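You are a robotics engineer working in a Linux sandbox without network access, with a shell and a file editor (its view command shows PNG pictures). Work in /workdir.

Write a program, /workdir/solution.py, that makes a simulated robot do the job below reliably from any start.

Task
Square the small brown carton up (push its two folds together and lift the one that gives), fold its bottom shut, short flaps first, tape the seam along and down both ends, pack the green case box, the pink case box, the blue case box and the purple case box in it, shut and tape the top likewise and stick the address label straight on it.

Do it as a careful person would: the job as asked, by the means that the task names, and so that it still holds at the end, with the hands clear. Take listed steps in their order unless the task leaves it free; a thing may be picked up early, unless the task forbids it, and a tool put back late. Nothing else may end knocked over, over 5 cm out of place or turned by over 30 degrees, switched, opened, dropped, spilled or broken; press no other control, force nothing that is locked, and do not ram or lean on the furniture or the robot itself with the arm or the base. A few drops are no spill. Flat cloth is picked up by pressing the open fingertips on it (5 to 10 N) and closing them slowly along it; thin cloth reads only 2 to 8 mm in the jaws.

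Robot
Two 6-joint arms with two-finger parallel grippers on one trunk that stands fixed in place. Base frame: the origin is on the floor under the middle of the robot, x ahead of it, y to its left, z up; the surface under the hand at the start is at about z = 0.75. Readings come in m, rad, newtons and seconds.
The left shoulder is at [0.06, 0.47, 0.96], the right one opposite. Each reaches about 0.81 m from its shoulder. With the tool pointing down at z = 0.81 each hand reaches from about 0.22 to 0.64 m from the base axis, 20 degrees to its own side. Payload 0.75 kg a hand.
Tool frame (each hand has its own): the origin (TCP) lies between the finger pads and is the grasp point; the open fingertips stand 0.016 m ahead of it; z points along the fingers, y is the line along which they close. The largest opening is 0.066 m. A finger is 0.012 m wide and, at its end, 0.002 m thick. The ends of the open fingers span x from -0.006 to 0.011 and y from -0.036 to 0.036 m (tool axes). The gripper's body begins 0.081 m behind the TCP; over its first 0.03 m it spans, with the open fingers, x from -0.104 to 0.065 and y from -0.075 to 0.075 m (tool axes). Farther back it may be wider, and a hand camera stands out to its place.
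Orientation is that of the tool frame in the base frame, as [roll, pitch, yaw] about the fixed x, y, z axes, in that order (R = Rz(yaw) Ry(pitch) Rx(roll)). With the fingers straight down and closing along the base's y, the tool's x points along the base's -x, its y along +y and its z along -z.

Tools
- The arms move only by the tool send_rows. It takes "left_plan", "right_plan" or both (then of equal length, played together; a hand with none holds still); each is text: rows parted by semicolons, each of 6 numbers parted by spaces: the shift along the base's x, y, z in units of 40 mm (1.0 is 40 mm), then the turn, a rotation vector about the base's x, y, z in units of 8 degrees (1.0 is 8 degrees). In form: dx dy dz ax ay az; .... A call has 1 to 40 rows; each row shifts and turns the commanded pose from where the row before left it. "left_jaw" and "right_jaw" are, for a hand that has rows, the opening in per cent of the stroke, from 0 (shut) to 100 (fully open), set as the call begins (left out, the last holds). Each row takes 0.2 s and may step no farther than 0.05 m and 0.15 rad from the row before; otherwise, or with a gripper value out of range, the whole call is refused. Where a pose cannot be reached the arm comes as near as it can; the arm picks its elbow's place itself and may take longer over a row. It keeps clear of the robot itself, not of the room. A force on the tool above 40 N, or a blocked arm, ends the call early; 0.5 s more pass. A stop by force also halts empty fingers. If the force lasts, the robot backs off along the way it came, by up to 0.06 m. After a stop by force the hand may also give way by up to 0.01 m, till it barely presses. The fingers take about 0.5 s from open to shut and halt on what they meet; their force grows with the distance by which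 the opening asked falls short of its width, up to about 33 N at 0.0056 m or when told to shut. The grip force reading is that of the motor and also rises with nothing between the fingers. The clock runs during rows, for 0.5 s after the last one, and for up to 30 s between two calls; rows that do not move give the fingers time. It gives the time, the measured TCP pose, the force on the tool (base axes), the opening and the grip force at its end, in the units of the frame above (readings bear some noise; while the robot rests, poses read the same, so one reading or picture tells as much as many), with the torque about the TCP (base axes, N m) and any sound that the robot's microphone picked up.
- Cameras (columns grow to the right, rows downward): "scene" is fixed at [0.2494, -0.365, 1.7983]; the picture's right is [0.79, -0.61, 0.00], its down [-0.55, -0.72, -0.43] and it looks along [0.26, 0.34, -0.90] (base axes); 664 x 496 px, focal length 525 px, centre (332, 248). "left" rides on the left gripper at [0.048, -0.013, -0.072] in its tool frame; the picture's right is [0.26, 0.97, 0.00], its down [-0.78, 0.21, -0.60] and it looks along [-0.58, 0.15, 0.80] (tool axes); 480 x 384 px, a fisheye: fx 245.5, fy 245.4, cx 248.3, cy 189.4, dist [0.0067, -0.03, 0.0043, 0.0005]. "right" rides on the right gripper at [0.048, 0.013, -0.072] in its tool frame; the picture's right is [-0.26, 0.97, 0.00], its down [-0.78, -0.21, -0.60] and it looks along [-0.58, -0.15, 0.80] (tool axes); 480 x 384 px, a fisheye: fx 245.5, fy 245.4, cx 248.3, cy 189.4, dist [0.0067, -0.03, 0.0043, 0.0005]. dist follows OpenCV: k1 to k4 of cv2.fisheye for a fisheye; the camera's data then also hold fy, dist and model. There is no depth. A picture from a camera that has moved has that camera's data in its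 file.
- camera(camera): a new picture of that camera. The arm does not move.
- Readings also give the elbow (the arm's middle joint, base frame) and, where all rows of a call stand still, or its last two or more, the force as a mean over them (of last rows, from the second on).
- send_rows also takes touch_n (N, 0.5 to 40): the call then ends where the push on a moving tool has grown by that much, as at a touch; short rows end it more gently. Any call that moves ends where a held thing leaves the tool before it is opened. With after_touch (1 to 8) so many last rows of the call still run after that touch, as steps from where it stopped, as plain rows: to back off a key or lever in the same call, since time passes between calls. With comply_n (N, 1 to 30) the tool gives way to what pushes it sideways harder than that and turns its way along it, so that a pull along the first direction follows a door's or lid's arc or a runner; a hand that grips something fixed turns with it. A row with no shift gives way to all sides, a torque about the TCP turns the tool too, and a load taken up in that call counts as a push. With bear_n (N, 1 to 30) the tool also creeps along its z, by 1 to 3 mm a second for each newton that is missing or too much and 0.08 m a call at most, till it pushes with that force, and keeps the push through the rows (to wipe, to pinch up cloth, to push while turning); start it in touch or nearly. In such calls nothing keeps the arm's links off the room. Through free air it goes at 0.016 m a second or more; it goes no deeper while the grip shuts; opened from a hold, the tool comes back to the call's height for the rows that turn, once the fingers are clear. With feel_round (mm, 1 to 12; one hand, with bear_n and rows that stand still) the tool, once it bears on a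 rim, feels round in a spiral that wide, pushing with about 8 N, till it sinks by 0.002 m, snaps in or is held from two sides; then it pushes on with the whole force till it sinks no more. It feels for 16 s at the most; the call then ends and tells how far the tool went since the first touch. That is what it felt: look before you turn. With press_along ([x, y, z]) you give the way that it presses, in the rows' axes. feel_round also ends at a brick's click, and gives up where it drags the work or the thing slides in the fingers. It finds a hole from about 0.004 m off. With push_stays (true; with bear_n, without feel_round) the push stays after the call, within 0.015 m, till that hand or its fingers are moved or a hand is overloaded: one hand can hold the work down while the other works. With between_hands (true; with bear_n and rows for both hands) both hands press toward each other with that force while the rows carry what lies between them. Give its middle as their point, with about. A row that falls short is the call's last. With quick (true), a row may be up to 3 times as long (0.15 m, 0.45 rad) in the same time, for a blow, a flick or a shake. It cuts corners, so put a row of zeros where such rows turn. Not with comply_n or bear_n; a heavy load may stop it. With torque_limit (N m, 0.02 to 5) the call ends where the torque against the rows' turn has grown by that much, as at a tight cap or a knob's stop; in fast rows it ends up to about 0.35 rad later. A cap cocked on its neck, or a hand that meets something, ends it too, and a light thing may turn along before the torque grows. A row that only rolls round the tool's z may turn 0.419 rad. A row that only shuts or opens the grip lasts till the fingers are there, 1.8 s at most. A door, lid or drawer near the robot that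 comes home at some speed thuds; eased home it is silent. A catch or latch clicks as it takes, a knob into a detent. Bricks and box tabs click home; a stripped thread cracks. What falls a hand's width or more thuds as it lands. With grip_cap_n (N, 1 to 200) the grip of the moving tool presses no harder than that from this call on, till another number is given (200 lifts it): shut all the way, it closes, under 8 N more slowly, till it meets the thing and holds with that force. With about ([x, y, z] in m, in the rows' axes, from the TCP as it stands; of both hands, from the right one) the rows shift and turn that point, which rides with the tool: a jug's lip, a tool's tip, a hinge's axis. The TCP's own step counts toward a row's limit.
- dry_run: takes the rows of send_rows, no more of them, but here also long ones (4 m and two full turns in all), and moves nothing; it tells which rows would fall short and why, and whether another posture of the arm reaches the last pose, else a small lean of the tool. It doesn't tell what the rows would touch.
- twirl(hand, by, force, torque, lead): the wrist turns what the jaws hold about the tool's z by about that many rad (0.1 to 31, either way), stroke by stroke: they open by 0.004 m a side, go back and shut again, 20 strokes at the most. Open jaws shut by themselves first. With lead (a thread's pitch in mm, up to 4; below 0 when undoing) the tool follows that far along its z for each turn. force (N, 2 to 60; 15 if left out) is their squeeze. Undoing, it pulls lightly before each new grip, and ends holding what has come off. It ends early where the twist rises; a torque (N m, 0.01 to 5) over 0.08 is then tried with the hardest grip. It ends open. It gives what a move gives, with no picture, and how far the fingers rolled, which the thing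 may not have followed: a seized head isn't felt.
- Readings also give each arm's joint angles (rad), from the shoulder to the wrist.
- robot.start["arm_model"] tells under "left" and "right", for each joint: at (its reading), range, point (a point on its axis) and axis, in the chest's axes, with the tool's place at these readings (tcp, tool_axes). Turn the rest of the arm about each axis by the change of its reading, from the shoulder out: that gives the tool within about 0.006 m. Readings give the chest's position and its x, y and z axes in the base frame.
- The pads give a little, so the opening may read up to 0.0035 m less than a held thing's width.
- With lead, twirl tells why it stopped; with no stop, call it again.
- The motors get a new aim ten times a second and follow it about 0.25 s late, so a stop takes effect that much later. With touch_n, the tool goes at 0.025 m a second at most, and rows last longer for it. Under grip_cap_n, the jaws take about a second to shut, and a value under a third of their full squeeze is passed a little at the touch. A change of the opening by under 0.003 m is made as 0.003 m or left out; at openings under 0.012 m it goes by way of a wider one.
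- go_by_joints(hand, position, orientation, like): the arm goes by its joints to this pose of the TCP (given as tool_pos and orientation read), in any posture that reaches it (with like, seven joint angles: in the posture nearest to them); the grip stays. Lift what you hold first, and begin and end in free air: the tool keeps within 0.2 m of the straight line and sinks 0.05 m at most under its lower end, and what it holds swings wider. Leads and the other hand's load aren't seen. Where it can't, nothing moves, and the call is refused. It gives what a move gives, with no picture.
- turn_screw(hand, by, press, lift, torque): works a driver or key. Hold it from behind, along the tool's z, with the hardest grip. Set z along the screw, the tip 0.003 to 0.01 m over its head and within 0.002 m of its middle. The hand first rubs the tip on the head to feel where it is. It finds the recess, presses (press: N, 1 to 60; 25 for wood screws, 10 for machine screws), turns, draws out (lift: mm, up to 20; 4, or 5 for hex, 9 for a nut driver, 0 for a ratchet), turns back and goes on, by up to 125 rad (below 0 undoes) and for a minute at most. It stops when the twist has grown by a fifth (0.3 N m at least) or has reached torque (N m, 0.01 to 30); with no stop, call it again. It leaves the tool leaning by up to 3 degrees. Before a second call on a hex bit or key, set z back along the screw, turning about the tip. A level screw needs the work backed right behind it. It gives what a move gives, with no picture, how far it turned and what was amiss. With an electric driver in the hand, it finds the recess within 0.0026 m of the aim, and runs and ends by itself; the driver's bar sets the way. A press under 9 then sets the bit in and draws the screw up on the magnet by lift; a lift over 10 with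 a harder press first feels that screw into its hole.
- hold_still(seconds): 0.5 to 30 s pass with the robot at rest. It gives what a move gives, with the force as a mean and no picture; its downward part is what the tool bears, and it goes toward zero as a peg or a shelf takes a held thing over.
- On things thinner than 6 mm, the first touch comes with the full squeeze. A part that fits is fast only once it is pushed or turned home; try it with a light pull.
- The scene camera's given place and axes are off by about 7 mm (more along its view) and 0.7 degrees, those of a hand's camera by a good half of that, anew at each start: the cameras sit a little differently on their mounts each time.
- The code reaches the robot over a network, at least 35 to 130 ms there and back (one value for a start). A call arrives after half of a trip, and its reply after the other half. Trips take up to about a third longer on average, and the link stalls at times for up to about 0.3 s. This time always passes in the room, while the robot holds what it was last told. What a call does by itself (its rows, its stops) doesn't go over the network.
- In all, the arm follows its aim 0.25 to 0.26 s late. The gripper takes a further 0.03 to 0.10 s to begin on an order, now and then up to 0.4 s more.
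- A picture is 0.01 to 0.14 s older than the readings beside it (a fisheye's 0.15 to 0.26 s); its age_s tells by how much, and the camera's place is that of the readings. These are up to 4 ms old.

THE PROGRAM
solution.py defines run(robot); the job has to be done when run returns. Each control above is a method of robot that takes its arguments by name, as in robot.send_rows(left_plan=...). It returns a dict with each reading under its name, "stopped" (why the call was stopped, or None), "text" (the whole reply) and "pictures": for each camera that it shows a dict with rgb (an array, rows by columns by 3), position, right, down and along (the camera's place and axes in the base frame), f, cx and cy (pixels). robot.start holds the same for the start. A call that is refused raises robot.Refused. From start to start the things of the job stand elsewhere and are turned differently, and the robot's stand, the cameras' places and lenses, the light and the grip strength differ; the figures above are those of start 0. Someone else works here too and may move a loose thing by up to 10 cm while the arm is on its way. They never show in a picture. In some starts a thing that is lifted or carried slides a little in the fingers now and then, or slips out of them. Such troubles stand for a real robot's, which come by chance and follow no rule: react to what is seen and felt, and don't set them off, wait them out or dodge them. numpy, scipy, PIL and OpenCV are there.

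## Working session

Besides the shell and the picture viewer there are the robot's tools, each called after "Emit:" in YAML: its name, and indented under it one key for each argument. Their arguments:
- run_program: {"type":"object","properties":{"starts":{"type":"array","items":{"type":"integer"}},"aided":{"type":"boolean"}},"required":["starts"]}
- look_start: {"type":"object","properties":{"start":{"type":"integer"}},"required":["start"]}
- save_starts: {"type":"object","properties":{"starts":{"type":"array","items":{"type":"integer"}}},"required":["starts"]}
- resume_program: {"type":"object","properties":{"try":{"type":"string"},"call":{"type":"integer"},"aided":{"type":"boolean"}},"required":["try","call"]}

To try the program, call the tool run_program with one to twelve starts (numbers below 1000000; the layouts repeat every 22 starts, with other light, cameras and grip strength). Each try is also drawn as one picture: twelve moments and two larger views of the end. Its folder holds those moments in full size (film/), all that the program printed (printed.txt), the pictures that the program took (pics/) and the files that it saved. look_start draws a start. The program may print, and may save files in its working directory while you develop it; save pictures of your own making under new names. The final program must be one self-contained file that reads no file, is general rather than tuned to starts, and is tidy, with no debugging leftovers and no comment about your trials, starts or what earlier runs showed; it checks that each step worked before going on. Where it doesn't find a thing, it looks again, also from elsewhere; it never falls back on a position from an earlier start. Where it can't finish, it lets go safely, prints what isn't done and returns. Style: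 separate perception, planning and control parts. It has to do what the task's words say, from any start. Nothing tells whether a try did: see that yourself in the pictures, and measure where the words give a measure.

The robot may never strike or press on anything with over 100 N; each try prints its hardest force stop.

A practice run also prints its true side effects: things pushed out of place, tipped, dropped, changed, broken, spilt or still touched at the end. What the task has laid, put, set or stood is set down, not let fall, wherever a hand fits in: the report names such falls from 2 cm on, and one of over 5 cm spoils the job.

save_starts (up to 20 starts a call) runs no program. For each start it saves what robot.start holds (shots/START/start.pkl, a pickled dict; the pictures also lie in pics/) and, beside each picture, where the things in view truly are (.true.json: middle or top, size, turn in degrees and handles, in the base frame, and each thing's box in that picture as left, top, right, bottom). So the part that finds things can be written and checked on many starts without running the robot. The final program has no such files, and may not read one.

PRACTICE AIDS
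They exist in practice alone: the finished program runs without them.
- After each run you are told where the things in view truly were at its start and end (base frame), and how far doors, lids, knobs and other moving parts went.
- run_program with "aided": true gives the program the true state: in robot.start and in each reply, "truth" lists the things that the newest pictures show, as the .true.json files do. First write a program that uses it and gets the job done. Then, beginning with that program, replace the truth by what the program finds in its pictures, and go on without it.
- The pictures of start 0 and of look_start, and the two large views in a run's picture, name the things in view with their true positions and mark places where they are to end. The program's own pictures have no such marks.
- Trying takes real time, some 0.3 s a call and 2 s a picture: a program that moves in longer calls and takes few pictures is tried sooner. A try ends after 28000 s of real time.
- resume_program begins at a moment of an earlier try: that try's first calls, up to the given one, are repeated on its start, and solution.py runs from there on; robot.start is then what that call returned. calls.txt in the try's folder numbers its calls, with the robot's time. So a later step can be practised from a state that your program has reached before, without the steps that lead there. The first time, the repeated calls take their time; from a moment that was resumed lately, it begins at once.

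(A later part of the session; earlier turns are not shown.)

```bash
cd /workdir; grep -n "recognise" tools/mock2.py; cat final/c_things.py
```

```text
# ---- The things of the job; the numbers of each begin with x, y, height and yaw ----------

CARD = 0.0035
HALF_LENGTH, HALF_WIDTH = 0.120, 0.085
LONG_RIM, SHORT_RIM = 0.0505, 0.047
FLAP = 0.085
TOP, END = LONG_RIM + CARD, HALF_LENGTH + CARD
LEFT, NEAR, RIGHT, FAR = range(4)
CARTON_NUMBERS = {'place': [0, 1], 'lift': 2, 'yaw': 3, 'roll': 4, 'shear': 5, 'upper': [6, 7, 8, 9],
                  'short': [6, 8], 'long': [7, 9], 'lower': [10, 11, 12, 13]}
FLAT_CARTON = [0, 0, 0, 0, -90, -88] + [0] * 8
FOLDS = ((0, 0, 0), (40, 0, 0), (78, 0, 0), (87, 20, 0), (87, 45, 0), (87, 54, 25), (88, 54, 54), (90, 90, 90))
BOX = np.array([0.100, 0.054, 0.038])
COLOURS = ('green', 'pink', 'blue', 'purple')
LABEL = np.array([0.114, 0.076])
LABEL_ON_FEEDER = np.array([-0.026, 0.0, 0.0752])


class Carton:
    """The carton, from x, y, lift, yaw, roll, shear and the angles of its four upper and four lower flaps.

    At roll 0 it stands on an end, its long way along the yawed y axis. At roll -90 it lies on a long wall with
    the 'upper' flaps toward the robot. Shear is 0 when it is square and -88 when it is flat. A flap is at 0 in
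    line with its wall and at 90 when shut. The lowest point is `lift` above the table."""

    def __init__(self, numbers):
        self.numbers = np.array(numbers, float)
        x, y, lift, self.yaw, self.roll, self.shear = self.numbers[:6]
        self.upper, self.lower = self.numbers[6:10], self.numbers[10:]
        self.along, self.near, self.up = (rz(self.yaw) @ ry(self.roll) @ np.column_stack([Y, -X, Z])).T
        side, end = self.along, self.near * cos(self.shear) - self.along * sin(self.shear)
        end_out = self.along * cos(self.shear) + self.near * sin(self.shear)
        walls = np.array([side * HALF_LENGTH, end * HALF_WIDTH, -side * HALF_LENGTH, -end * HALF_WIDTH])
        out, halves = np.array([end_out, self.near, -end_out, -self.near]), np.roll(walls, -1, 0)
        rims = np.array([[SHORT_RIM], [LONG_RIM]] * 2) * self.up
        panels = [np.stack([walls - halves - rims + out * CARD / 2, 2 * halves, 2 * rims], 1)]
        halves = halves * (1 - 0.003 / np.linalg.norm(halves, axis=1, keepdims=True))
        for way, angles in ((1, self.upper), (-1, self.lower)):
            c, s = np.cos(np.radians(angles))[:, None], np.sin(np.radians(angles))[:, None]
            corner = walls - halves + way * rims + (out * c + way * self.up * s) * CARD / 2
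            panels.append(np.stack([corner, 2 * halves, FLAP * (way * self.up * c - out * s)], 1))
        shape = Shape(np.concatenate(panels), ['card'] * 12, [CARD] * 12)
        heights = shape.panels[:, :, 2]
        lowest = (heights[:, 0] + np.minimum(heights[:, 1:], 0).sum(1) - np.abs(shape.normals[:, 2]) * CARD / 2).min()
        self.middle = np.array([x, y, TABLE + lift - lowest])
        self.shape = shape.placed(self.middle, np.eye(3))
        self.hinges, self.out = self.middle + walls + rims, out

    @property
    def is_flat(self):
        return self.shear < -80

    def at(self, along, near, up):
        return self.middle + self.along * along + self.near * near + self.up * up

    def on_flap(self, flap, angle, radius, gap=0.0):
        """The point over the middle of an upper flap's outer face, were it at that angle, and the face's normal."""
        normal = self.out[flap] * cos(angle) + self.up * sin(angle)
        return self.hinges[flap] + radius * (self.up * cos(angle) - self.out[flap] * sin(angle)) + (CARD + gap) * normal, normal

    def but(self, **changes):
        """The same carton with some of its numbers changed."""
        numbers = self.numbers.copy()
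        for name, value in changes.items():
            numbers[CARTON_NUMBERS[name]] = value
        return Carton(numbers)

    def turned_over(self):
        return self.but(roll=0, shear=-self.shear, upper=self.lower[[0, 3, 2, 1]], lower=self.upper[[0, 3, 2, 1]])

    def after_mishap(self):
        """This state, and the others in which a step that went wrong may have left it."""
        states = [self]
        if self.numbers[6:].max() < 20:
            states += [self.but(roll=-90, shear=shear) for shear in (-88, -70, -50, -25, 0)] + [self.but(roll=0, shear=0)]
        for shut in (self, self.turned_over()):
            if shut.upper.min() > 85 and shut.lower.max() < 20:
                states += [shut.but(roll=roll) for roll in (0, -90, 90)] + [shut.turned_over()]
        if not self.roll:
            states += [self.but(upper=(short, near, short, far)) for short, near, far in FOLDS]
        return states


def carton_doubt(**doubts):
    doubt = np.zeros(14)
    for name, value in doubts.items():
        doubt[CARTON_NUMBERS[name]] = value
    return doubt


def carton_shape(numbers):
    return Carton(numbers).shape


def rigid_pose(numbers):
    """The pose of a rigid thing, from x, y, z, yaw, pitch and roll."""
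    return np.array(numbers[:3]), rz(numbers[3]) @ ry(numbers[4]) @ rx(numbers[5])


def rigid_numbers(pose):
    return np.r_[pose[0], Rotation.from_matrix(pose[1]).as_euler('ZYX', degrees=True)]


def rigid(shape):
    return lambda numbers: shape.placed(*rigid_pose(numbers))


def box_size(width):
    """A box's frame has x along its length; its seventh number is its width, which tells what side it lies on."""
    return np.array([BOX[0], width, BOX[1] + BOX[2] - width])


def box_shape(colour, numbers):
    return Shape.block((0, 0, 0), box_size(numbers[6]), colour).placed(*rigid_pose(numbers))


def resting_box(x, y, yaw, width, pitch=0):
    """The numbers of a box on the table; at pitch 90 it stands on end."""
    return np.array([x, y, TABLE + box_size(width)[0 if pitch else 2] / 2, yaw, pitch, 0, width])


# The tape gun's frame has its origin in the roller; the handle lies along -x, and the tape runs under -y.
GUN_ROLL = np.array([-0.105, 0.0595, 0.0])
GUN_HANDLE = np.array([-0.230, 0.034, 0.0])
GUN_HEIGHT = TABLE + 0.029
GUN = Shape.joined([Shape.drum(GUN_ROLL, 0.054, 0.048, 'tape', 18), Shape.drum(GUN_ROLL, 0.038, 0.050, 'red'),
                    Shape.block(GUN_HANDLE, (0.127, 0.019, 0.029), 'red'), Shape.drum((0, 0, 0), 0.0115, 0.052, 'dark', 8)])
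LABEL_SHAPE = Shape([([*-LABEL / 2, 0], LABEL[0] * X, LABEL[1] * Y)], ['white'], [0])
FEEDER = Shape.joined([Shape.block((0.0045, 0, 0.0368), (0.107, 0.118, 0.0736), 'slate'),
                       LABEL_SHAPE.placed(LABEL_ON_FEEDER, np.eye(3))])
BUILD = {'carton': carton_shape, 'gun': rigid(GUN), 'feeder': rigid(FEEDER),
         **{colour: functools.partial(box_shape, colour) for colour in COLOURS}}


def fit_held(view, shape, pose, pivot, doubt, backdrop=None):
    """The pose of a held thing as a hand's camera shows it, or None. It may have shifted and turned about the
    pivot as far as `doubt` tells (both in its own frame); most of all it may have swung about its y.
    A backdrop is a shape whose place is known, against which the view is set right."""
    def moved(numbers):
        axes = turn(np.radians(numbers[3:]))
        return pose[0] + pose[1] @ (pivot + numbers[:3] - axes @ pivot), pose[1] @ axes

    models = {'held': (lambda numbers: shape.placed(*moved(numbers)), np.zeros(6), np.arange(6))}
    if backdrop is not None:
        models['backdrop'] = (lambda _: backdrop, [], np.arange(0))
    covariance = np.diag(np.r_[PICTURE_DOUBT[view.camera] * (0.33 if backdrop is None else 1.5), doubt] ** 2)
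    reaches = (26, 18, 12, 8, 5, 4) if backdrop is None else (12, 8, 5, 3, 3)
    fits = [Fit(view, models, np.zeros(12), covariance, reaches, np.r_[np.zeros(9), Y * swing * doubt[4]]) for swing in (0, -1, 1)]
    best = max(fits, key=lambda fit: fit.match('held') * fit.agreed['held'])
    return moved(best.numbers('held')) if best.agreed['held'] >= 12 and best.match('held') > 0.2 else None


def label_pose(feeder):
    return compose(rigid_pose(feeder), (LABEL_ON_FEEDER, np.eye(3)))


def label_on_feeder(view, feeder):
    """Tells whether the view shows the label on the feeder's dark top."""
    place, axes = label_pose(feeder)
    spots = [(x, y, 0) for x in np.linspace(0, 0.045, 10) for y in np.linspace(-0.03, 0.03, 13)]
    return view.read(view.like('white'), view.project(place + np.array(spots) @ axes.T)).mean() > 0.3


def box_inside(view, carton, colour):
    """Where in the open carton (along, near) a view from above shows that box, or None."""
    spots = np.array(list(itertools.product(np.arange(-0.114, 0.115, 0.004), np.arange(-0.08, 0.081, 0.004))))
    points = carton.at(0, 0, BOX[2] - SHORT_RIM) + spots @ [carton.along, carton.near]
    place, pixels = view.pose()[0], view.project(points)
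    far = np.linalg.norm(points - place, axis=1)
    unhidden = view.shows(pixels) & (carton.shape.cast(place, (points - place) / far[:, None])[0] > far)
    found = spots[unhidden & (view.read(view.like(colour), pixels) > 0.5)]
    return found.mean(0) if len(found) >= 25 else None


def tape_on(view, carton, face):
    """How much tape the view shows on the carton's top or on an end wall (LEFT, RIGHT): the share of the seam that
    it covers, or how far it reaches down. None if the place is hidden. Tape is what differs from the card beside it."""
    if face == 'top':
        line = np.array([carton.at(along, 0, TOP) for along in np.arange(-0.11, 0.111, 0.004)])
        normal = carton.up
    else:
        normal, depths = carton.out[face], np.arange(0.010, 0.085, 0.002)
        line = carton.hinges[face] + normal * CARD + carton.up * (TOP - SHORT_RIM - depths[:, None])
    across = np.array([-0.044, -0.036, 0.036, 0.044, *np.linspace(-0.017, 0.017, 8)])[:, None] * carton.near
    pixels = view.project(line[:, None] + across)
    usable = (view.shows(pixels) & (view.read(view.like('dark'), pixels) < 0.5)).all(1)
    usable &= view.read(view.like('card'), pixels[:, :4]).mean(1) > 0.4
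    if unit(view.pose()[0] - line.mean(0)) @ normal < 0.25 or usable.mean() < 0.7:
        return None
    hue, light = view.read(view.hue, pixels[usable]), view.read(view.light, pixels[usable])
    contrast = (np.linalg.norm(hue[:, 4:].mean(1) - hue[:, :4].mean(1), axis=1)
                + np.maximum(0, np.log(light[:, 4:].mean(1) / light[:, :4].max(1))))
    if face == 'top':
        return (contrast > 0.15).mean()
    bare = contrast < max(0.13, 0.45 * np.median(contrast[:8]))
    return np.r_[0, depths[usable]][np.r_[bare[:-1] & bare[1:], bare[-1], True].argmax()]


# ---- What is known -----------------------------------------------------------------------

# A wall stands to the right, no nearer than this, and at least so far beyond the tape gun.
NEAREST_WALL, WALL_BEYOND_GUN = -0.61, 0.18
JOINT_DOUBT = np.radians([1.2, 0.7, 0.9, 3.0, 2.0, 3.0])
JOINT_DRIFT = math.radians(0.05)
MOUNT_DOUBT = np.r_[np.radians([0.45] * 3), [0.004] * 3]
SCENE_DOUBT = np.r_[np.radians([0.7] * 3), [0.009] * 3]
PICTURE_DOUBT = {'left': np.r_[np.radians([0.3] * 3), [0.0015] * 3], 'scene': np.r_[np.radians([0.03] * 3), [0.0005] * 3]}
PICTURE_DOUBT['right'] = PICTURE_DOUBT['left']
HEAD_START = 80


class World:
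    """One estimate, as a Kalman filter, of the joints' offsets, the cameras' mounts and the things' numbers."""

    def __init__(self):
        self.mean, self.covariance = np.zeros(0), np.zeros((0, 0))
        self.slots, self.things, self.whites, self.rim, self.fallen, self.wall = {}, {}, {}, None, set(), NEAREST_WALL
        self._add('scene', np.zeros(6), SCENE_DOUBT)
        for hand in HANDS:
            self._add(hand, np.zeros(12), np.r_[JOINT_DOUBT, MOUNT_DOUBT])

    def _add(self, name, values, doubt):
        self.slots[name] = len(self.mean) + np.arange(len(values))
        self.mean = np.r_[self.mean, values]
        self.covariance = block_diag(self.covariance, np.diag(np.square(doubt)))

    def forget(self, name):
        if self.things.pop(name, None):
            kept = np.delete(np.arange(len(self.mean)), self.slots.pop(name))
            self.mean, self.covariance = self.mean[kept], self.covariance[np.ix_(kept, kept)]
            self.slots = {other: np.searchsorted(kept, slot) for other, slot in self.slots.items()}

    def expect(self, name, numbers, doubt):
        """Sets a thing's numbers anew, each with how far it may be off (0: not at all)."""
        self.forget(name)
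        free = np.flatnonzero(doubt)
        self.things[name] = (np.array(numbers, float), free)
        self._add(name, np.array(numbers, float)[free], np.array(doubt, float)[free])

    def __contains__(self, name):
        return name in self.things

    def __getitem__(self, name):
        numbers, free = self.things[name]
        numbers = numbers.copy()
        numbers[free] = self.mean[self.slots[name]]
        return numbers

    def doubt(self, name):
        numbers, free = self.things[name]
        doubt = np.zeros(len(numbers))
        doubt[free] = np.sqrt(np.diag(self.covariance)[self.slots[name]])
        return doubt

    def shape(self, name):
        return BUILD[name](self[name])

    def offsets(self, hand):
        """What has to be added to an arm's joint readings."""
        return self.mean[self.slots[hand][:6]]

    def unsure(self, hand):
        """The greatest doubt, in degrees, that is left about an arm's offsets."""
        return math.degrees(math.sqrt(np.diag(self.covariance)[self.slots[hand][:6]].max()))

    def view(self, camera, picture, joints=None):
        """The picture at the camera's estimated pose. Its `lever` tells how that pose hangs on the estimate."""
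        u, _, vt = np.linalg.svd(np.column_stack([picture['right'], picture['down'], picture['along']]))
        place, axes, own = np.array(picture['position'], float), u @ vt, self.mean[self.slots[camera]]
        if camera == 'scene':
            place, axes, lever = place + own[3:], turn(own[:3]) @ axes, np.eye(6)
        else:
            read_at, read_axes = fk(camera, joints)
            (at, tool), points, joint_axes = chain(camera, joints + own[:6])
            place = at + tool @ (read_axes.T @ (place - read_at) + own[9:])
            axes = tool @ turn(own[6:9]) @ read_axes.T @ axes
            lever = np.hstack([np.vstack([joint_axes.T, np.cross(joint_axes, place - points).T]), block_diag(tool, tool)])
        view = View(picture, (place, axes), self.whites.get(camera))
        view.camera, view.lever = camera, lever
        self.whites[camera] = view.white
        if camera == 'scene':
            self.rim = table_rim(view) if self.rim is None else self.rim
            view.discount(self.rim)
        return view

    def _fit(self, view, names, reaches=None, start=None):
        """A fit of those things to the view; also how its unknowns hang on the estimate, and their covariance."""
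        link = np.zeros((6, len(self.mean)))
        link[:, self.slots[view.camera]] = view.lever
        slots = np.concatenate([self.slots[name] for name in names])
        link = np.vstack([link, np.eye(len(self.mean))[slots]])
        covariance = link @ self.covariance @ link.T
        covariance[:6, :6] += np.diag(PICTURE_DOUBT[view.camera] ** 2)
        if reaches is None:
            unsure = view.focal[0] * math.sqrt(np.trace(covariance[:3, :3])) > 6 or max(self.doubt(n)[4:].max() for n in names) > 3.5
            reaches = ((24, 16) if unsure else ()) + (12, 8, 5, 3, 3)
        mean = np.r_[np.zeros(6), self.mean[slots]]
        models = {name: (BUILD[name], self[name], self.things[name][1]) for name in names}
        state = np.concatenate([view.fix] + [(start or {}).get(n, self[n])[self.things[n][1]] for n in names])
        return Fit(view, models, mean, covariance, reaches, state), link, covariance

    def _take(self, fit, link, before):
        gain = self.covariance @ link.T @ np.linalg.inv(before)
        self.mean = self.mean + gain @ (fit.state - fit.mean)
        self.covariance = self.covariance - gain @ (before - fit.covariance) @ gain.T

    def _slid(self, view, name):
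        """The thing's numbers, with its place and yaw searched for as widely as they are in doubt."""
        numbers, doubt, shape = self[name], self.doubt(name), self.shape(name)
        middle = np.r_[numbers[:2], shape.panels[:, 0, 2].mean()]
        if doubt[:2].max() > min(0.007, 0.025 * norm(middle - view.pose()[0])):
            numbers[[0, 1, 3]] += slide_to_fit(view, shape, middle, 2.5 * doubt[:2].max(), min(90, 2.5 * doubt[3]))
        return numbers

    def learn(self, view):
        """Takes in a view. Gives for each thing True (seen), False (not where it should be) or None (hidden)."""
        verdict, names = {}, list(self.things)
        if view.camera in HANDS:
            self.covariance[self.slots[view.camera][:6], self.slots[view.camera][:6]] += JOINT_DRIFT ** 2
        start = {name: self._slid(view, name) for name in names}
        while names:
            fit, link, before = self._fit(view, names, start=start)
            doubtful = [name for name in names if fit.match(name) < 0.5 and fit.shown[name]]
            if not doubtful:
                verdict.update({name: fit.agreed[name] >= 14 or None for name in names})
                self._take(fit, link, before)
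                view.fix = fit.state[:6].copy()
                break
            if max(fit.agreed[name] * (name not in doubtful) for name in names) < 40:
                doubtful = [min(doubtful, key=fit.match)]
            verdict.update({name: False if fit.shown[name] >= 20 else None for name in doubtful})
            names = [name for name in names if name not in doubtful]
        return verdict

    def best_guess(self, view, name, guesses, doubt):
        """Fits each guess at a thing's numbers to the view; gives the best numbers, or None if none will do."""
        trial, best, numbers = copy.deepcopy(self), 0.0, None
        for guess in guesses:
            trial.expect(name, guess, doubt)
            fit = trial._fit(view, [name], (10, 6, 4, 3), {name: trial._slid(view, name)})[0]
            score = fit.match(name) ** 3 * fit.agreed[name]
            if score > best and fit.match(name) > 0.65 and fit.agreed[name] >= 20:
                best, numbers = score, fit.numbers(name)
        return numbers

    def recognise(self, views, states, spread):
        """Fits each state of the carton to the views, letting its place be off by about `spread`. Gives the best
        one's index, and all of them as they were fitted. The first state is taken to be the likeliest."""
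        merits, fitted = np.r_[HEAD_START, np.zeros(len(states) - 1)], []
        for k, state in enumerate(states):
            trial, lying = copy.deepcopy(self), bool(state.roll)
            trial.expect('carton', state.numbers, carton_doubt(place=spread, yaw=400 * spread, shear=3 + 5 * lying, upper=8 * (not lying)))
            for view in views:
                fit, link, before = trial._fit(view, ['carton'], start={'carton': trial._slid(view, 'carton')})
                trial._take(fit, link, before)
                merits[k] += fit.merit
            fitted.append(Carton(trial['carton']))
        return merits.argmax(), fitted

    def find(self, view, name):
        """Looks all over a view for a thing that lies on the table. Tells whether it was found."""
        if name == 'carton':
            last = Carton(self[name] if name in self else FLAT_CARTON)
            doubt = np.maximum(carton_doubt(place=0.04, yaw=14), self.doubt(name) if name in self else 0)
            guesses = [last.but(place=at[:2], yaw=last.yaw + swing).numbers for swing in (0, -50, 50)
                       for at in patches(view, 'card', last.middle[2], 0.20, 1)]
        elif name == 'gun':
            doubt = [0.007, 0.007, 0, 10, 0, 0]
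            guesses = [[*(at - rz(yaw) @ GUN_ROLL)[:2], GUN_HEIGHT, yaw, 0, 0] for yaw in range(0, 360, 20)
                       for at in patches(view, 'tape', TABLE + 0.05, 0.08, 1, 'red')]
        elif name == 'feeder':
            doubt = [0.018, 0.018, 0, 10, 0, 0]
            guesses = [[*at[:2], TABLE, yaw, 0, 0] for at in patches(view, 'slate', TABLE + 0.07, 0.10, 5, 'white')
                       for yaw in (-20, 20)]
        else:
            doubt = [0.016, 0.016, 0, 40, 0, 0]
            guesses = [resting_box(*at[:2], 0, BOX[1]) for at in patches(view, name, TABLE + 0.035, 0.06, 3, 'white')]
            if name in self.fallen:
                doubt[2] = 0.005
                guesses += [resting_box(*at[:2], *side) for side in ((0, BOX[1], 0), (0, BOX[2], 0), (180, BOX[1], 90))
                            for at in patches(view, name, resting_box(0, 0, *side)[2], 0.06, 2)]
        numbers = self.best_guess(view, name, guesses, doubt)
        if numbers is not None:
            self.expect(name, numbers, doubt)
        return numbers is not None
```

```bash
cd /workdir; cat tools/mock2.py
```

```text
"""mock2.py starts(a-b,c) [until] : kinematic dry run of final/"""
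import sys,glob,pickle,io,contextlib,time,os
os.environ['OMP_NUM_THREADS']=os.environ['OPENBLAS_NUM_THREADS']='1'
def one(s):
    G={'__name__':'m'}; exec(open('/workdir/tools/F.py').read(),G); N=G['true_numbers'](G['truth'](s))
    src=''.join(open(f).read() for f in sorted(glob.glob('/workdir/final/[a-y]_*.py')))
    D={'mock':1,'heard':0,'keep':0,'until':sys.argv[2] if len(sys.argv)>2 else None,'trace':sys.argv[3].split(',') if len(sys.argv)>3 else None}
    exec(compile(src+'\nDEV=%r\n'%D+open('/workdir/tools/dev.py').read()+open('/workdir/tools/mock_hooks.py').read(),'sol','exec'),G)
    out=io.StringIO(); t=time.time()
    with contextlib.redirect_stdout(out): G['mock'](pickle.load(open('/workdir/shots/%d/start.pkl'%s,'rb')),N)
    return '%2d (%.0fs) %s'%(s,time.time()-t,out.getvalue().strip())
if __name__=='__main__':
    S=[]
    for p in sys.argv[1].split(','): a=p.split('-'); S+=range(int(a[0]),int(a[-1])+1)
    from multiprocessing import Pool
    with Pool(min(len(S),os.cpu_count())) as P:
        import re; seen={}
        for o in P.imap(one,S):
            head,_,rest=o.rpartition('\n') if '\n' in o else (o[:9],'',o[9:])
            notes=[n for n in rest.split(' ',2)[-1].split('; ') if n and abs(seen.get(n.rsplit(' ',1)[0],99)-float(n.rsplit(' ',1)[1]))>3] if rest.count(' ')>2 and 'reach' in rest else []
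            seen.update({n.rsplit(' ',1)[0]:float(n.rsplit(' ',1)[1]) for n in notes})
            if 'FAILED' in head or notes or len(sys.argv)>3: print(head.replace('has no room for the next move','')[:400 if len(sys.argv)<4 else None],'; '.join(notes))
```

```bash
cd /workdir; cat final/h_erecting.py
```

```text
# ======================================================================================
# The steps: squaring the carton up, standing it on end, sliding it and turning it over
# ======================================================================================

FOLDING_STATION = (0.415, -0.10, 0.0)
PACKING_STATION = (0.405, 0.05, 0.0)
TAPING_STATION = (0.435, -0.16, 55.0)
CORNER_JAWS = 0.040
# While the carton is squared up: angles of its end walls, and how far each hand leans at them.
STOP_LEANS = ((45, 55, 65, 74, 80), (24, 30, 36, 44, 50))
LIFTER_LEANS = ((38, 45, 55, 65, 74, 80, 88), (5, 0, -8, -18, -25, -30, -32))
FINGER_FLANK = np.array([-0.00916, 0, 0.005])
FLAT_DOUBT = carton_doubt(place=0.004, yaw=1.5)
TUBE_DOUBT = carton_doubt(place=0.012, yaw=4, shear=6, upper=2, lower=2)
STANDING_DOUBT = carton_doubt(place=0.012, yaw=4, shear=3, upper=2, lower=2)


class Erecting(Skill):
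    """Brings the carton into shape and into place."""

    def room_for(self, cartons):
        """How near the other things come to the carton in any of those states."""
        others = Shape.joined([self.world.shape(name) for name in self.scout.lying - {'carton'}])
        return min(others.distance(corners(carton.shape)).min() for carton in cartons)

    @staticmethod
    def opened(flat, angle, shift=0.0):
        """The lying carton with its end walls at that angle to the table, the wall under it shifted along."""
        slide = flat.along * (HALF_WIDTH * (-sin(flat.shear) - cos(angle)) + shift)
        return flat.but(place=(flat.middle + slide)[:2], shear=angle - 90)

    def _shift(self, flat):
        """How far the carton is slid along as it opens, for the right hand to reach over it."""
        return min(0.0, -0.14 - self.opened(flat, 90).middle[1])

    def _squaring_cost(self, flat):
        states = [flat] + [self.opened(flat, angle, self._shift(flat)) for angle in (60, 90, 135)]
        right_tip = flat.middle - flat.along * 0.23
        gun = self.world.shape('gun').distance(right_tip[None] + Z * 0.02)[0]
        return (max(0, 1 - self.room_for(states) / 0.025) * 4 + max(0, 1 - gun / 0.05) * 4 + abs(flat.yaw) / 12
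                + abs(flat.middle[0] - 0.42) / 0.04 + max(0, abs(flat.middle[1] + 0.19) - 0.04) / 0.04)

    def better_place(self):
        """The flat carton where both hands reach it and it has room to open, unless it lies about as well now."""
        flat = self.carton
        goals = [flat.but(place=(x, y), yaw=0) for x in (0.385, 0.40, 0.42) for y in np.arange(-0.28, -0.05, 0.03)]
        goal = min(goals, key=lambda g: self._squaring_cost(g) + 3 * norm(g.middle - flat.middle))
        return goal if self._squaring_cost(flat) > self._squaring_cost(goal) + 0.8 and norm(goal.middle - flat.middle) > 0.01 else None

    def place_flat(self):
        self.scout.park('left')
        self.scout.locate('carton', FLAT_DOUBT)
        flat, goal = self.carton, self.better_place()
        if goal:
            spot = np.r_[(flat.middle - flat.along * 0.02)[:2], TABLE + 2 * CARD]
            self.world.expect('carton', self.drag('right', 'carton', spot, np.r_[goal.middle[:2], 0], 9, 0.05), FLAT_DOUBT)
            self.scout.park('right')
            self.scout.locate('carton', FLAT_DOUBT * 4)

    def square(self):
        """The left fingers stop the fold that lies on the table while the right ones push the other fold toward
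        it and lift it. The walls are then bent well past upright, so that they spring back to square."""
        body, flat = self.body, self.carton
        shift, along = self._shift(flat), flat.along
        first = 2 if flat.is_flat else 90 + flat.shear
        felt = dict.fromkeys(HANDS, 0.0)

        def foot(offset):
            return np.r_[self.opened(self.carton, 90).middle[:2], TABLE] + along * offset

        def stop(angle, moved=0.0, height=0.0):
            lean = np.interp(angle, *STOP_LEANS)
            axes = frame(-flat.up * 0.18 - along * sin(lean) - Z * cos(lean), -flat.up)
            return with_tip(foot(HALF_LENGTH + 0.006 + moved + felt['left']) + Z * height, axes)

        def lifter(angle, moved=0.0, height=0.0, lean=None):
            lean = np.interp(angle, *LIFTER_LEANS) if lean is None else lean
            fold = foot(moved + felt['right'] - HALF_LENGTH - 2 * HALF_WIDTH * cos(angle))
            axes = frame(along * sin(lean) - Z * cos(lean) - flat.up * np.interp(angle, (25, 90), (0, 0.25)), flat.up)
            return fold + Z * (0.005 + 2 * HALF_WIDTH * sin(angle) + height) - axes @ FINGER_FLANK, axes

        def both(angle, force, stop_press=10.0, press=0.0, share=0.0, height=0.0):
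            """At that angle of the end walls: the squeeze, how hard each hand presses down, the share of the shift."""
            angle = max(angle, first)
            left = (*stop(angle, shift * share, 0.003 * (share > 0)), -along * force - Z * stop_press)
            return left, (*lifter(angle, shift * share, height), along * force - Z * press)

        def go(*steps, speed=0.05):
            body.move(speed, 25, left=[left for left, _ in steps], right=[right for _, right in steps])

        def outside(height):
            return {'left': stop(first, 0.008, height), 'right': lifter(first, -0.008, height)}

        for hand in HANDS:
            body.approach(hand, lambda: [outside(0.05)[hand], outside(0.015)[hand]], [(0,)], 0)
        self.refine(FLAT_DOUBT, 'left', 'right', 'scene')
        body.move(**outside(0.012))
        body.settle(*HANDS)
        body.move(0.02, **{hand: (*pose, -2 * Z) for hand, pose in outside(0).items()})
        if flat.is_flat:
            go(both(2, 7, 2, 2), speed=0.02)
            felt = {hand: arm.lag @ along for hand, arm in self.arms.items()}
            go(both(2, 12, 10, 1), both(5, 16), both(9, 18), both(14, 20), both(20, 20), both(27, 14), speed=0.035)
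            go(both(38, 9, 4))
            if self.arms['right'].lag @ along > 0.006:
                raise Trouble('the fold did not give')
        else:
            go(both(first, 3, 4), both(27, 6, 4), both(38, 6, 4), speed=0.035)
        go(both(45, 7, 0, 0, 0.45), both(55, 6, 0, 0, 1), both(65, 5, 0, 2, 1), both(74, 4, 0, 4, 1),
           both(80, 3, 0, 6, 1, -0.002), both(88, 3, 0, 10, 1, -0.004))
        away = stop(90, shift + 0.03, 0.015)
        body.move(left=[away, shifted(away, along * 0.09 + Z * 0.05)])
        over = [(*lifter(angle, shift, -0.004), along * 3 - Z * 10) for angle in (97, 105, 113, 120, 128, 137)]
        body.move(0.04, right=over, rest=7)
        back = ((130, 0, -30), (118, 0, -30), (105, 0, -28), (95, 0.002, -20), (84, 0.01, -10))
        body.move(0.025, right=[lifter(angle, shift, height, lean) for angle, height, lean in back])
        body.move(right=shifted(self.arms['right'].wanted, -along * 0.04 + Z * 0.05))
        self.scout.verify(self.opened(self.carton, 90, shift), TUBE_DOUBT)

    def stand_up(self):
        """Pinches the topmost bottom flap, lifts the carton by it and swings it upright about its far lower edge."""
        body, tube, arm = self.body, self.carton, self.arms['right']
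        goal = self.station(tube.but(roll=0, shear=0), FOLDING_STATION)
        foot = goal.at(0, HALF_WIDTH + 0.002, -LONG_RIM - FLAP)
        to_pinch = np.array([0.174, 0, 0.105 + LONG_RIM + FLAP])

        def make(yaw, flip, last_bend):
            def hand(place, carton_yaw, roll, bend):
                return place, rz(carton_yaw) @ ry(roll + bend) @ rx(yaw) @ frame(-Z, flip * X)

            start = self.carton.at(0, -0.087, 0.105)
            hanging = foot + rz(goal.yaw) @ ry(-38) @ to_pinch + Z * 0.012
            poses = [hand(start + (hanging - start) * [share, share, min(1, 1.2 * share)], tube.yaw + (goal.yaw - tube.yaw) * share,
                          52 * share - 90, 12 * (1 - share)) for share in np.linspace(0, 1, 5)]
            poses += [hand(foot + rz(goal.yaw) @ ry(38 * share - 38) @ (to_pinch - X * 0.05 * sin(last_bend * share)) - Z * 0.002,
                           goal.yaw, 38 * share - 38, -last_bend * share) for share in np.linspace(0, 1, 5)]
            return [backed(poses[0], 0.075), *poses, backed(poses[-1], 0.065)]

        options = [(abs(yaw - 25) / 40 + bend / 15, yaw, flip, bend) for yaw in (15, 25, 35, 45) for flip in (1, -1) for bend in (0, 8, 16)]
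        arguments = body.approach('right', make, options, 0.046, without=['carton'])
        self.refine(TUBE_DOUBT / 3, 'right', 'scene')
        poses = make(*arguments)
        body.move(right=poses[:2])
        body.settle('right')
        body.move(jaws={'right': 0}, grip=10, rest=1.4)
        body.move(0.06, 17, right=poses[2:-1], rest=0.4)
        body.move(jaws={'right': 0.05}, rest=0.6)
        body.move(right=poses[-1], grip=200)
        self.scout.verify(goal, STANDING_DOUBT)

    def station(self, carton, wish):
        """The carton at that station (x, y, yaw), or as near to it as other things allow."""
        tried = [carton.but(place=(wish[0] + dx, wish[1] + dy), yaw=wish[2]) for dx in (0, -0.015) for dy in (0, -0.02, -0.04, 0.02, 0.04)]
        return min(tried, key=lambda c: max(0, 0.03 - self.room_for([c])) * 4 + norm(c.middle[:2] - wish[:2]))

    def stands_at(self, wish):
        now, goal = self.carton, self.station(self.carton, wish)
        return norm(goal.middle - now.middle) < 0.014 and abs(goal.yaw - now.yaw) < 5

    def slide(self, wish):
        """Takes the standing carton between both hands and slides it to the station."""
        self.scout.examine(self.doubt)
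        if not self.stands_at(wish):
            self._slide(self.station(self.carton, wish))
            self.scout.examine(self.doubt)

    def _carry(self, goal, stages, holds, options, opening):
        """Both hands take the carton through the stages: each a share of the way to the goal, a lift, a gap between
        fingers and card, and a squeeze. `holds(hand, carton, gap, *option)` gives a hand's pose and way of pushing."""
        body, chosen = self.body, {}

        def states(start):
            turned = np.r_[np.ones(5), np.zeros(9)] * (goal.numbers - start.numbers)
            return [Carton(start.numbers + turned * share).but(lift=lift) for share, lift, _, _ in stages]

        def way(hand, cartons, *option):
            held = [holds(hand, carton, gap, *option) for carton, (_, _, gap, _) in zip(cartons, stages)]
            return [(*pose, push * force) for (pose, push), (*_, force) in zip(held, stages)]

        cartons = states(self.carton)
        for hand in HANDS:
            make = functools.partial(way, hand, cartons)
            fit = clear_options(hand, make, options(hand), [carton.shape for carton in cartons], opening, 0.002, 0.02)
            chosen[hand] = body.approach(hand, make, fit, opening, without=['carton', OTHER[hand]])
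        self.confirm()
        body.settle(*HANDS)
        ways = {hand: way(hand, states(self.carton), *chosen[hand]) for hand in HANDS}
        body.move(0.03, **{hand: poses[1] for hand, poses in ways.items()}, rest=0.4)
        body.move(0.04, 18, **{hand: poses[2:-2] for hand, poses in ways.items()})
        body.move(0.02, **{hand: poses[-2:] for hand, poses in ways.items()})
        goal = goal.but(upper=90).turned_over() if goal.roll else goal
        self.world.expect('carton', goal.numbers, self.world.doubt('carton'))
        self.scout.park(*HANDS)

    @staticmethod
    def _clasp(hand, carton, gap, roll, pitch):
        """Both open fingertips on an end wall. They grip card only if they stand nearly square on it."""
        out = carton.along * SIDE[hand]
        axes = rz(carton.yaw) @ ry(carton.roll) @ pointing(-Y * SIDE[hand], pitch * cos(carton.roll), roll)
        to_open_end = 0.022 * (1 if carton.upper.sum() < carton.lower.sum() else -1)
        return with_tip(carton.at(SIDE[hand] * (HALF_LENGTH + CARD + gap), 0, to_open_end), axes), -out

    @staticmethod
    def _corner(hand, carton, gap, bearing, follow, pitch, roll):
        """The half-open jaws astride an upright corner: the left far one or the right near one."""
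        normals = SIDE[hand] * np.array([carton.along, -carton.near])
        corner = carton.at(0, 0, 0.025 * (carton.lower.min() > 45)) + np.array([HALF_LENGTH + CARD, HALF_WIDTH + CARD]) @ normals
        axes = pointing(rz(bearing + follow * carton.yaw) @ Y * -SIDE[hand], pitch, roll)
        for normal in normals:
            outer = np.sign(axes[:, 1] @ normal) * CORNER_JAWS / 2
            corner = corner + normal * (gap - min(axes @ [x, outer, 0] @ normal for x in (-0.006, 0.011)))
        return with_tip(corner, axes), level(carton.middle - corner)

    def _slide(self, goal):
        """A carton that is turned far is beyond a clasp and is taken by its corners, if flaps keep it square."""
        now = self.carton
        stages = [(0, 0, 0.018, 0), *[(share, 0, 0, 7) for share in (0, 0.25, 0.5, 0.75, 1, 1)], (1, 0, 0.018, 0)]
        loose = max(now.upper.max(), now.lower.max()) < 45
        if loose or max(abs(now.yaw), abs(goal.yaw)) < 20:
            try:
                return self._carry(goal, stages, self._clasp, lambda hand: [(0, roll, 7) for roll in (0, 30, -30)], WIDE)
            except NoRoom:
                if loose:
                    raise

        def options(hand):
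            for option in itertools.product(range(-50, 11, 10), (1, 0.7), (25, 35, 45, 55), (0, 20, 40, 60)):
                across = [self._corner(hand, carton, 0, *option)[0][1][:, 1] @ carton.out[:2].T for carton in (now, goal)]
                skew = max(abs(heading(v * np.sign(v[0])) - 45) for v in across)
                if skew < 24:
                    yield (skew / 20 + abs(option[3]) / 80 + (option[2] > 45) / 2, *option)

        self._carry(goal, stages, self._corner, options, CORNER_JAWS)

    def turn_over(self):
        """Clasps the end walls between both hands' open fingertips, lifts the carton and rolls it half round."""
        self.scout.examine(self.doubt)
        now = self.carton
        goal = self.station(now, PACKING_STATION).but(roll=-180 if now.roll < 0 else 180)
        shares = np.linspace(0, 1, 13)
        high = TABLE + math.hypot(LONG_RIM + FLAP, HALF_WIDTH + CARD) + 0.015
        lifts = [high - now.but(roll=now.roll + share * (goal.roll - now.roll)).middle[2] for share in shares]
        stages = [(0, 0, 0.02, 0), (0, 0, 0, 9), *[(share, lift, 0, 9) for share, lift in zip(shares, lifts)],
                  (1, 0.008, 0, 9), (1, -0.002, 0, 9), (1, -0.002, 0.02, 0)]
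        options = [(abs(pitch) / 10, roll, pitch) for roll in range(-180, 180, 30) for pitch in (0, 6)]
        self._carry(goal, stages, self._clasp, lambda hand: options, WIDE)
        self.scout.verify(self.carton, self.doubt)
```

```bash
cd /workdir; cat final/j_taping.py final/k_label.py
```

```text
# ======================================================================================
# The steps: taping
# ======================================================================================

GUN_WEIGHT = 3.5
SETTLED_TILT = 52
ROLLER = 0.0115
WALL = END + ROLLER
DEPTH = 0.044
LEAST_DEPTHS = (0.052, 0.052, 0.032)
LOW_ROLLER = 0.837
NOD = 0.0027
SIGHTED_DOUBT = (0.002, 0.001, 0.002, 1, 3, 1)


def gun_grip(tilt):
    """The tool's pose in the gun's frame. It grips deep and from behind, so that the handle's tail bears on the hand."""
    axes = frame([sin(tilt), 0, -cos(tilt)], -Y)
    return np.array([-0.19, GUN_HANDLE[1], 0]) + axes[:, 2] * 0.0106, axes


class Taping(Skill):
    """Works the tape gun with the right hand."""

    def __init__(self, body, scout):
        super().__init__(body, scout)
        self.gun_place = self.gripped_at = None
        self.line = self.steer = 0.0
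        self.taped, self.sealed, self.rejected = set(), set(), collections.Counter()

    def _gun_at(self, along, height, slope, aside=0.0):
        """The tool's pose with the roller there, measured from the middle of the top, and the handle raised by `slope`."""
        carton = self.carton
        forward = -carton.along * cos(slope) - Z * sin(slope)
        axes = np.column_stack([forward, np.cross(carton.near, forward), carton.near])
        return self.holding('right', (carton.at(along, aside, TOP + height), axes))

    def _ready(self):
        return self._gun_at(-END - 0.07, 0.03, 68)

    def _at_gun(self, tilt, skew):
        """The tool's poses over the lying gun's handle and on it."""
        place, axes = compose(rigid_pose(self.world['gun']), gun_grip(tilt))
        return [(place + Z * height, rz(skew) @ axes) for height in (0.055, 0.025, 0)]

    def _lies_at(self, place, within, turned):
        return norm(self.world['gun'][:2] - place[:2]) < within and abs(wrap(self.world['gun'][3] - place[3])) < turned

    @staticmethod
    def _raised(q):
        """The arm swung up from the shoulder: near the gun's place the wrist is too straight for a plain lift."""
        return q - np.radians([0, 19, 0, 0, 0, 0])

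    def take_gun(self):
        """Takes the gun up. Unless it has been dropped there, the place where it lies is the one to go back to."""
        body, arm = self.body, self.arms['right']
        skews = (0, -3, 3, -6, 6) + (-12, 12) * ('gun' in self.world.fallen)
        options = [(abs(tilt - 41) / 10 + abs(skew) / 6, tilt, skew) for tilt in (33, 37, 41, 43) for skew in skews]
        before = self.world['gun']
        grip = body.approach('right', self._at_gun, options, 0.05, -0.005, without=['gun'])
        if not self.still_there('gun', before, 'right', 'scene'):
            return
        above, near, on = self._at_gun(*grip)
        body.move(0.03, right=near)
        body.settle('right', within=0.002, tries=2)
        if not (self.still_there('gun', self.world['gun'], 'right', 'scene', leave=('right', above)) and self.reach_in('right', on, above)):
            return
        body.move(jaws={'right': 0}, grip=200, rest=1.0)
        if not 0.016 < arm.gap < 0.027:
            raise Trouble('the tape gun was not gripped')
        if 'gun' not in self.world.fallen:
            self.gun_place, self.gripped_at = self.world['gun'], arm.goal
        arm.load = Load('gun', inverse(gun_grip(SETTLED_TILT)), GUN, GUN_BALLS, GUN_WEIGHT, self._raised(self.gripped_at))
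        self.world.forget('gun')
        self.scout.lying.discard('gun')
        body.move(0.04, right=self._raised(arm.goal), rest=2)
        self.check_load('right')

    def _hold_flaps(self):
        """The left fingertips press both long flaps shut near the left end."""
        body = self.body

        def make(height, pitch, force=0):
            return (*with_tip(self.carton.at(0.088, 0, TOP + height), pointing(-self.carton.along, pitch)), -Z * force)

        body.approach('left', lambda: [make(0.075, 38), make(0, 26)], [(0,)], WIDE, without=['carton'])
        self.confirm()
        body.move(left=make(0.055, 38))
        body.settle('left')
        body.move(0.03, left=[make(0.035, 36, 3), make(0.015, 32, 8), make(0.004, 26, 20)])
        self.world.expect('carton', self.carton.but(upper=90).numbers, FOLDED_DOUBT)
        self.scout.sees('carton', carton_doubt(place=0.004, yaw=2, long=3), 'scene')

    def _hold_side(self):
        """The left fingertips press the carton down at its far side, clear of the gun."""
        def make(yaw, pitch, height=0.03, force=0):
            carton = self.carton
            axes = pointing(rz(yaw) @ carton.near, pitch)
            return [(*with_tip(carton.at(-0.01, -0.058, TOP + height), axes), -Z * force)]

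        options = [(abs(yaw) / 30 + abs(pitch - 30) / 20, yaw, pitch) for yaw in (0, 15, 30, 45) for pitch in (25, 32, 40)]
        chosen = self.body.approach('left', make, options, 0)
        self.body.move(left=make(*chosen, 0.012))
        self.body.settle('left')
        self.body.move(0.03, left=make(*chosen, 0.004, 18))

    def _lift_left(self):
        arm = self.arms['left']
        self.body.move(0.04, left=[(*arm.wanted, np.zeros(3)), shifted(arm.wanted, Z * 0.055)])

    def _aim(self, camera):
        """Takes up where the gun is: the right camera shows how it lies in the fingers, and the other one
        where that puts the roller against the carton."""
        seen = self.check_load('right')
        if not self.check_load('right', camera, SIGHTED_DOUBT if seen else HELD_DOUBT, self.carton.shape) and not seen:
            raise Trouble('the tape gun is not to be seen in the hand')

    def _roll(self, *steps, speed=0.025):
        """Each step: the roller's place along and over the top, the handle's slope, and the push inward and down.
        The gun nods in the fingers under the push. After each step the roller is steered back to its line.
        Gives the sounds: tape rips as it pays out and snaps as it parts."""
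        carton, arm = self.carton, self.arms['right']
        self.body.listen()
        for a, height, slope, inward, down in steps:
            push, across = carton.along * inward - Z * down, carton.along * sin(slope) - Z * cos(slope)
            pose = shifted(self._gun_at(a, height, slope, self.line + self.steer), across * NOD * (push @ across))
            self.body.move(speed, 20, right=(*pose, push))
            off = (compose(arm.pose, arm.load.pose)[0] - carton.middle) @ carton.near - self.line
            self.steer = np.clip(self.steer - 0.6 * off, -0.015, 0.015)
        return self.body.listen()

    def _up_first_wall(self):
        """Starts the strip halfway down the right end wall; where it does not take, tries again a little aside."""
        body = self.body
        for self.line in (0, 0.007, -0.007):
            body.travel('right', nearest('right', self._ready(), np.zeros(6)))
            self._aim('left')
            body.move(right=[self._gun_at(-WALL - 0.04, -DEPTH, 80), self._gun_at(-WALL - 0.012, -DEPTH, 84, self.line)])
            body.settle('right')
            self.steer = 0.0
            self._roll((-WALL, -DEPTH, 84, 2.5, 0), (-WALL, -DEPTH, 84, 5, 0))
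            if 'rip' in self._roll((-WALL, -0.03, 83, 5, 0), (-WALL, -0.015, 80, 5, 0), (-WALL, -0.003, 77, 4.5, 0)):
                return
            self._roll((-WALL - 0.015, -0.005, 77, 0, 0), (-WALL - 0.05, 0.02, 70, 0, 0))
        raise Trouble('the tape does not take')

    def _along_seam(self):
        """Tells whether the tape ran all the way. Once it holds the flaps, the left hand moves out of its way."""
        heard = [self._roll((-WALL, 0.005, 74, 4, 0), (-WALL + 0.004, 0.02, 68, 2.5, 0), (-END + 0.008, 0.02, 64, 1, 0),
                            (-END + 0.012, ROLLER, 62, 1, 7), (-0.085, ROLLER, 60, 1, 7), (-0.055, ROLLER, 58, 1, 7), speed=0.04)]
        self._lift_left()
        self.body.move(left=shifted(self.arms['left'].wanted, -self.carton.near * 0.14 + self.carton.along * 0.02))
        self._hold_side()
        heard += [self._roll((a, ROLLER, slope, 1, 7), speed=0.05) for a, slope in ((-0.02, 54), (0.03, 46), (0.08, 36), (0.112, 26))]
        return all('rip' in sounds and 'snap' not in sounds for sounds in heard)

    def _down_second_wall(self):
        """Swings wide of the edge, where the roller would catch between the flaps, and rolls down the wall. Where the
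        tape is not heard to run all the way down, aims anew and rolls again. Tells whether it ran at all."""
        def down(height, gap, push):
            """The handle rises as far as it must to keep the hand over the robot's base."""
            return WALL + gap, height, max(10, 10 + 220 * (LOW_ROLLER - self.carton.middle[2] - TOP - height)), -push, push / 5

        self._roll((WALL - 0.005, ROLLER, 20, 0, 5), (WALL + 0.012, 0.012, 15, 0, 1), (WALL + 0.022, 0, 12, 0, 0))
        heard = ''
        for line in (0, 0, 0.006, -0.006):
            heard += self._roll(down(-0.014, 0.022, 0))
            self._aim('scene')
            self.line, self.steer = line, 0.0
            heard += self._roll(down(-0.020, 0.016, 0), down(-0.020, 0.008, 0), down(-0.020, 0, 3), down(-0.020, 0, 5), down(-0.030, 0, 5))
            lower = self._roll(down(-0.040, 0, 5), down(-0.050, 0, 5))
            if 'rip' not in lower:
                lower += self._roll(down(-0.057, 0, 5))
            lower += self._roll(down(-0.050, 0.012, 0))
            heard += lower
            if 'rip' in lower or 'snap' in heard:
                return 'rip' in lower
        return 'rip' in heard

    def tape(self, end):
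        """Rolls the tape up the right end wall, along the seam and down the left end wall, and pulls it off."""
        self.scout.park('right')
        self._hold_flaps()
        self._up_first_wall()
        whole = [self._along_seam(), self._down_second_wall()]
        self._roll((WALL + 0.06, -0.02, 25, 0, 0), (WALL + 0.115, 0.04, 36, 0, 0), speed=0.05)
        self._lift_left()
        self.scout.park('left')
        if all(whole):
            self.taped.add(end)

    def put_gun(self):
        """Lays the gun down where it was taken from."""
        body, arm = self.body, self.arms['right']
        self.scout.park('right')
        self.check_load('right')
        fingers = inverse(arm.load.pose)[0]
        down = shifted(fk('right', self.gripped_at), rigid_pose(self.gun_place)[1] @ (fingers - gun_grip(SETTLED_TILT)[0]))
        body.move(0.04, right=nearest('right', shifted(down, Z * 0.022), self.gripped_at))
        body.settle('right', within=0.003, tries=1)
        for height in (0.015, 0.008, 0.001):
            if arm.lag[2] < 0.005:
                body.move(0.03, right=shifted(down, Z * height))
        down = shifted(arm.wanted, Z * max(0, arm.lag[2] - 0.003))
        arm.load = None
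        self.scout.lying.add('gun')
        self.world.expect('gun', self.gun_place, LYING_DOUBT)
        body.move(0.02, right=down, rest=0.4)
        body.move(jaws={'right': 0.05}, rest=0.8)
        body.move(right=shifted(down, Z * 0.025))
        body.move(right=(arm.goal + self._raised(arm.goal)) / 2)
        self.scout.park('right')
        self.scout.locate('gun', 2 * LYING_DOUBT)
        (self.world.fallen.discard if self._lies_at(self.gun_place, 0.03, 18) else self.world.fallen.add)('gun')

    def _measure(self, hand):
        """Looks at that hand's end of the carton, from one side after another. Gives how far the tape reaches down
        there and how much of the seam it is seen to cover."""
        face = END_FLAP[hand]
        for roll, swing in itertools.product((0, 30, -30), (30, 15, 45)):
            spot = self.carton.hinges[face]
            if self.scout.look_from(hand, *spot[:2], 0.25, heading(self.carton.out[face]) - swing, 36, roll, spot[2]):
                depth = tape_on(self.scout.view, self.carton, face)
                if depth is not None:
                    return depth, tape_on(self.scout.view, self.carton, 'top') or 0
        raise Trouble('the tape is not to be seen')

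    def inspect(self, end):
        """Looks the strip over; where it falls short, another is laid. After two such, shorter ends will do."""
        self.scout.locate('carton', self.doubt)
        from_above = tape_on(self.scout.view, self.carton, 'top') or 0
        depths, shares = zip(*[self._measure(hand) for hand in HANDS])
        self.scout.park(*HANDS)
        if min(depths) >= LEAST_DEPTHS[min(self.rejected[end], 2)] and max(from_above, *shares) > 0.9:
            self.sealed.add(end)
        else:
            self.taped.discard(end)
            self.rejected[end] += 1

# ======================================================================================
# The steps: the address label
# ======================================================================================

PINCH_DEPTH = 0.013
LABEL_ASIDE = 0.042
MOST_SKEW = 8
STUCK_DOUBT = (0.008, 0.006, 0.0005, 0.3, 0.3, 5)
LABEL_BALLS = np.array([[x, y, -0.5 * (x + 0.05), 0.02] for x in (-0.03, 0, 0.03) for y in (-0.02, 0.02)])


def label_grip(pitch, roll, skew):
    """The tool's pose in the label's frame: one finger over and one under the end that overhangs the feeder."""
    return with_tip((PINCH_DEPTH - LABEL[0] / 2, 0, 0), pointing(rz(skew) @ X, pitch, roll))


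class Labelling(Skill):
    """Peels the label off its feeder with the left hand and sticks it on the carton."""

    def __init__(self, body, scout):
        super().__init__(body, scout)
        self.laid, self.skew = False, None

    def _to_label(self, *grip):
        place, axes = label_pose(self.world['feeder'])
        pinch = compose((place, axes), label_grip(*grip))
        return [backed(pinch, 0.07), backed(pinch, 0.03), pinch,
                *[shifted(pinch, axes @ [-back, 0, up]) for back, up in ((0.01, 0.012), (0.05, 0.04), (0.10, 0.085))]]

    def take(self):
        body, arm = self.body, self.arms['left']
        self.scout.examine(self.doubt)
        options = [(abs(skew) / 10, 22, roll, skew) for roll in (90, -90) for skew in range(-45, 31, 5)]
        grip = body.approach('left', self._to_label, options, 0.03, without=['feeder'])
        before = self.world['feeder']
        if not self.scout.sees('feeder', LYING_DOUBT / 2, 'left', 'scene') or norm((self.world['feeder'] - before)[:2]) > 0.015:
            return self.scout.locate('feeder')
        poses = self._to_label(*grip)
        body.move(left=poses[1])
        body.settle('left')
        body.move(0.03, left=poses[2])
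        body.settle('left')
        body.move(jaws={'left': 0}, grip=200, rest=0.8)
        arm.load = Load('label', inverse(label_grip(*grip)), None, LABEL_BALLS, 0)
        for pose in poses[3:]:
            body.move(0.03, left=pose)
        self._hover()
        if label_on_feeder(body.view('scene'), self.world['feeder']):
            arm.load = None
            raise Trouble('the label was not peeled off')

    def put_back(self):
        """Lets go of the label over its feeder."""
        poses = [self.holding('left', shifted(label_pose(self.world['feeder']), Z * height)) for height in (0.09, 0.02)]
        self.body.approach('left', lambda: poses, [(0,)], without=['feeder'])
        self.body.move(0.03, left=poses[1])
        self.arms['left'].load = None
        self.body.move(jaws={'left': 0.014}, left=backed(poses[1], 0.05))

    def _laying(self, height, back=0.0):
        """The left hand with the pinched end so high over its place. While the drooping far end rests
        on the carton, the pinched end comes down along an arc about it."""
        carton, free = self.carton, LABEL[0] - PINCH_DEPTH
        ahead = free - math.sqrt(free ** 2 - min(height, 0.055) ** 2)
        return self.holding('left', (carton.at(back - ahead, LABEL_ASIDE, TOP + height), rz(carton.yaw - 90)))

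    def _hover(self):
        self.body.approach('left', lambda: [self._laying(height) for height in (0.11, 0.055, 0.012)], [(0,)], without=['carton'])

    def _dab(self, along, height, yaw, pitch, force=0.0):
        """The two open right fingertips side by side over the label."""
        carton = self.carton
        return (*with_tip(carton.at(along, LABEL_ASIDE, TOP + height), pointing(rz(yaw) @ carton.along, pitch)), -Z * force)

    def stick(self):
        body = self.body
        spots = (-0.042, -0.014, 0.014, 0.042)
        self._hover()
        options = [(abs(yaw) / 20 + abs(pitch - 62) / 10, yaw, pitch) for yaw in (0, 15, 30) for pitch in (55, 62, 70)]
        lean = body.approach('right', lambda *lean: [self._dab(-0.13, 0.06, *lean), *[self._dab(a, 0.01, *lean) for a in spots]],
                             options, 0.048, without=['carton', 'left'])
        self.confirm()
        body.move(left=self._laying(0.075))
        body.settle('left')
        body.move(0.02, left=[self._laying(height) for height in (0.055, 0.04, 0.025, 0.012)])
        body.settle('left', tries=1)

        def press(along):
            body.move(0.04, right=[self._dab(along, 0.016, *lean), self._dab(along, 0.003, *lean, 8)], rest=0.6)

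        body.move(right=self._dab(spots[0], 0.025, *lean))
        body.settle('right', tries=2)
        press(spots[0])
        away = [self._laying(0.012, 0.03), self._laying(0.03, 0.07)]
        self.arms['left'].load, self.laid = None, True
        body.move(jaws={'left': 0.014}, rest=0.6)
        body.move(0.02, left=away)
        self.scout.park('left')
        for before, along in zip(spots, spots[1:]):
            body.move(0.04, right=self._dab(before, 0.016, *lean))
            press(along)
        body.move(0.04, right=self._dab(spots[-1], 0.05, *lean))
        self.scout.park('right')

    def inspect(self):
        """Finds the label on the carton, from above or else with a hand's camera, and measures how straight it lies."""
        self.scout.locate('carton', self.doubt)
        place, axes = self.carton.at(0, LABEL_ASIDE, TOP), rz(self.carton.yaw - 90)
        for hand in (None, *HANDS):
            if hand is None or self.scout.look_from(hand, *place[:2], 0.28, 150 * SIDE[hand], 70, 0, place[2]):
                pose = fit_held(self.scout.view, LABEL_SHAPE, (place, axes), np.zeros(3), STUCK_DOUBT, self.carton.shape)
                if pose is not None:
                    self.skew = heading(axes.T @ pose[1][:, 0])
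                    return
        self.laid = not label_on_feeder(self.body.view('scene'), self.world['feeder'])
        raise Trouble('the label is not on the carton')
```

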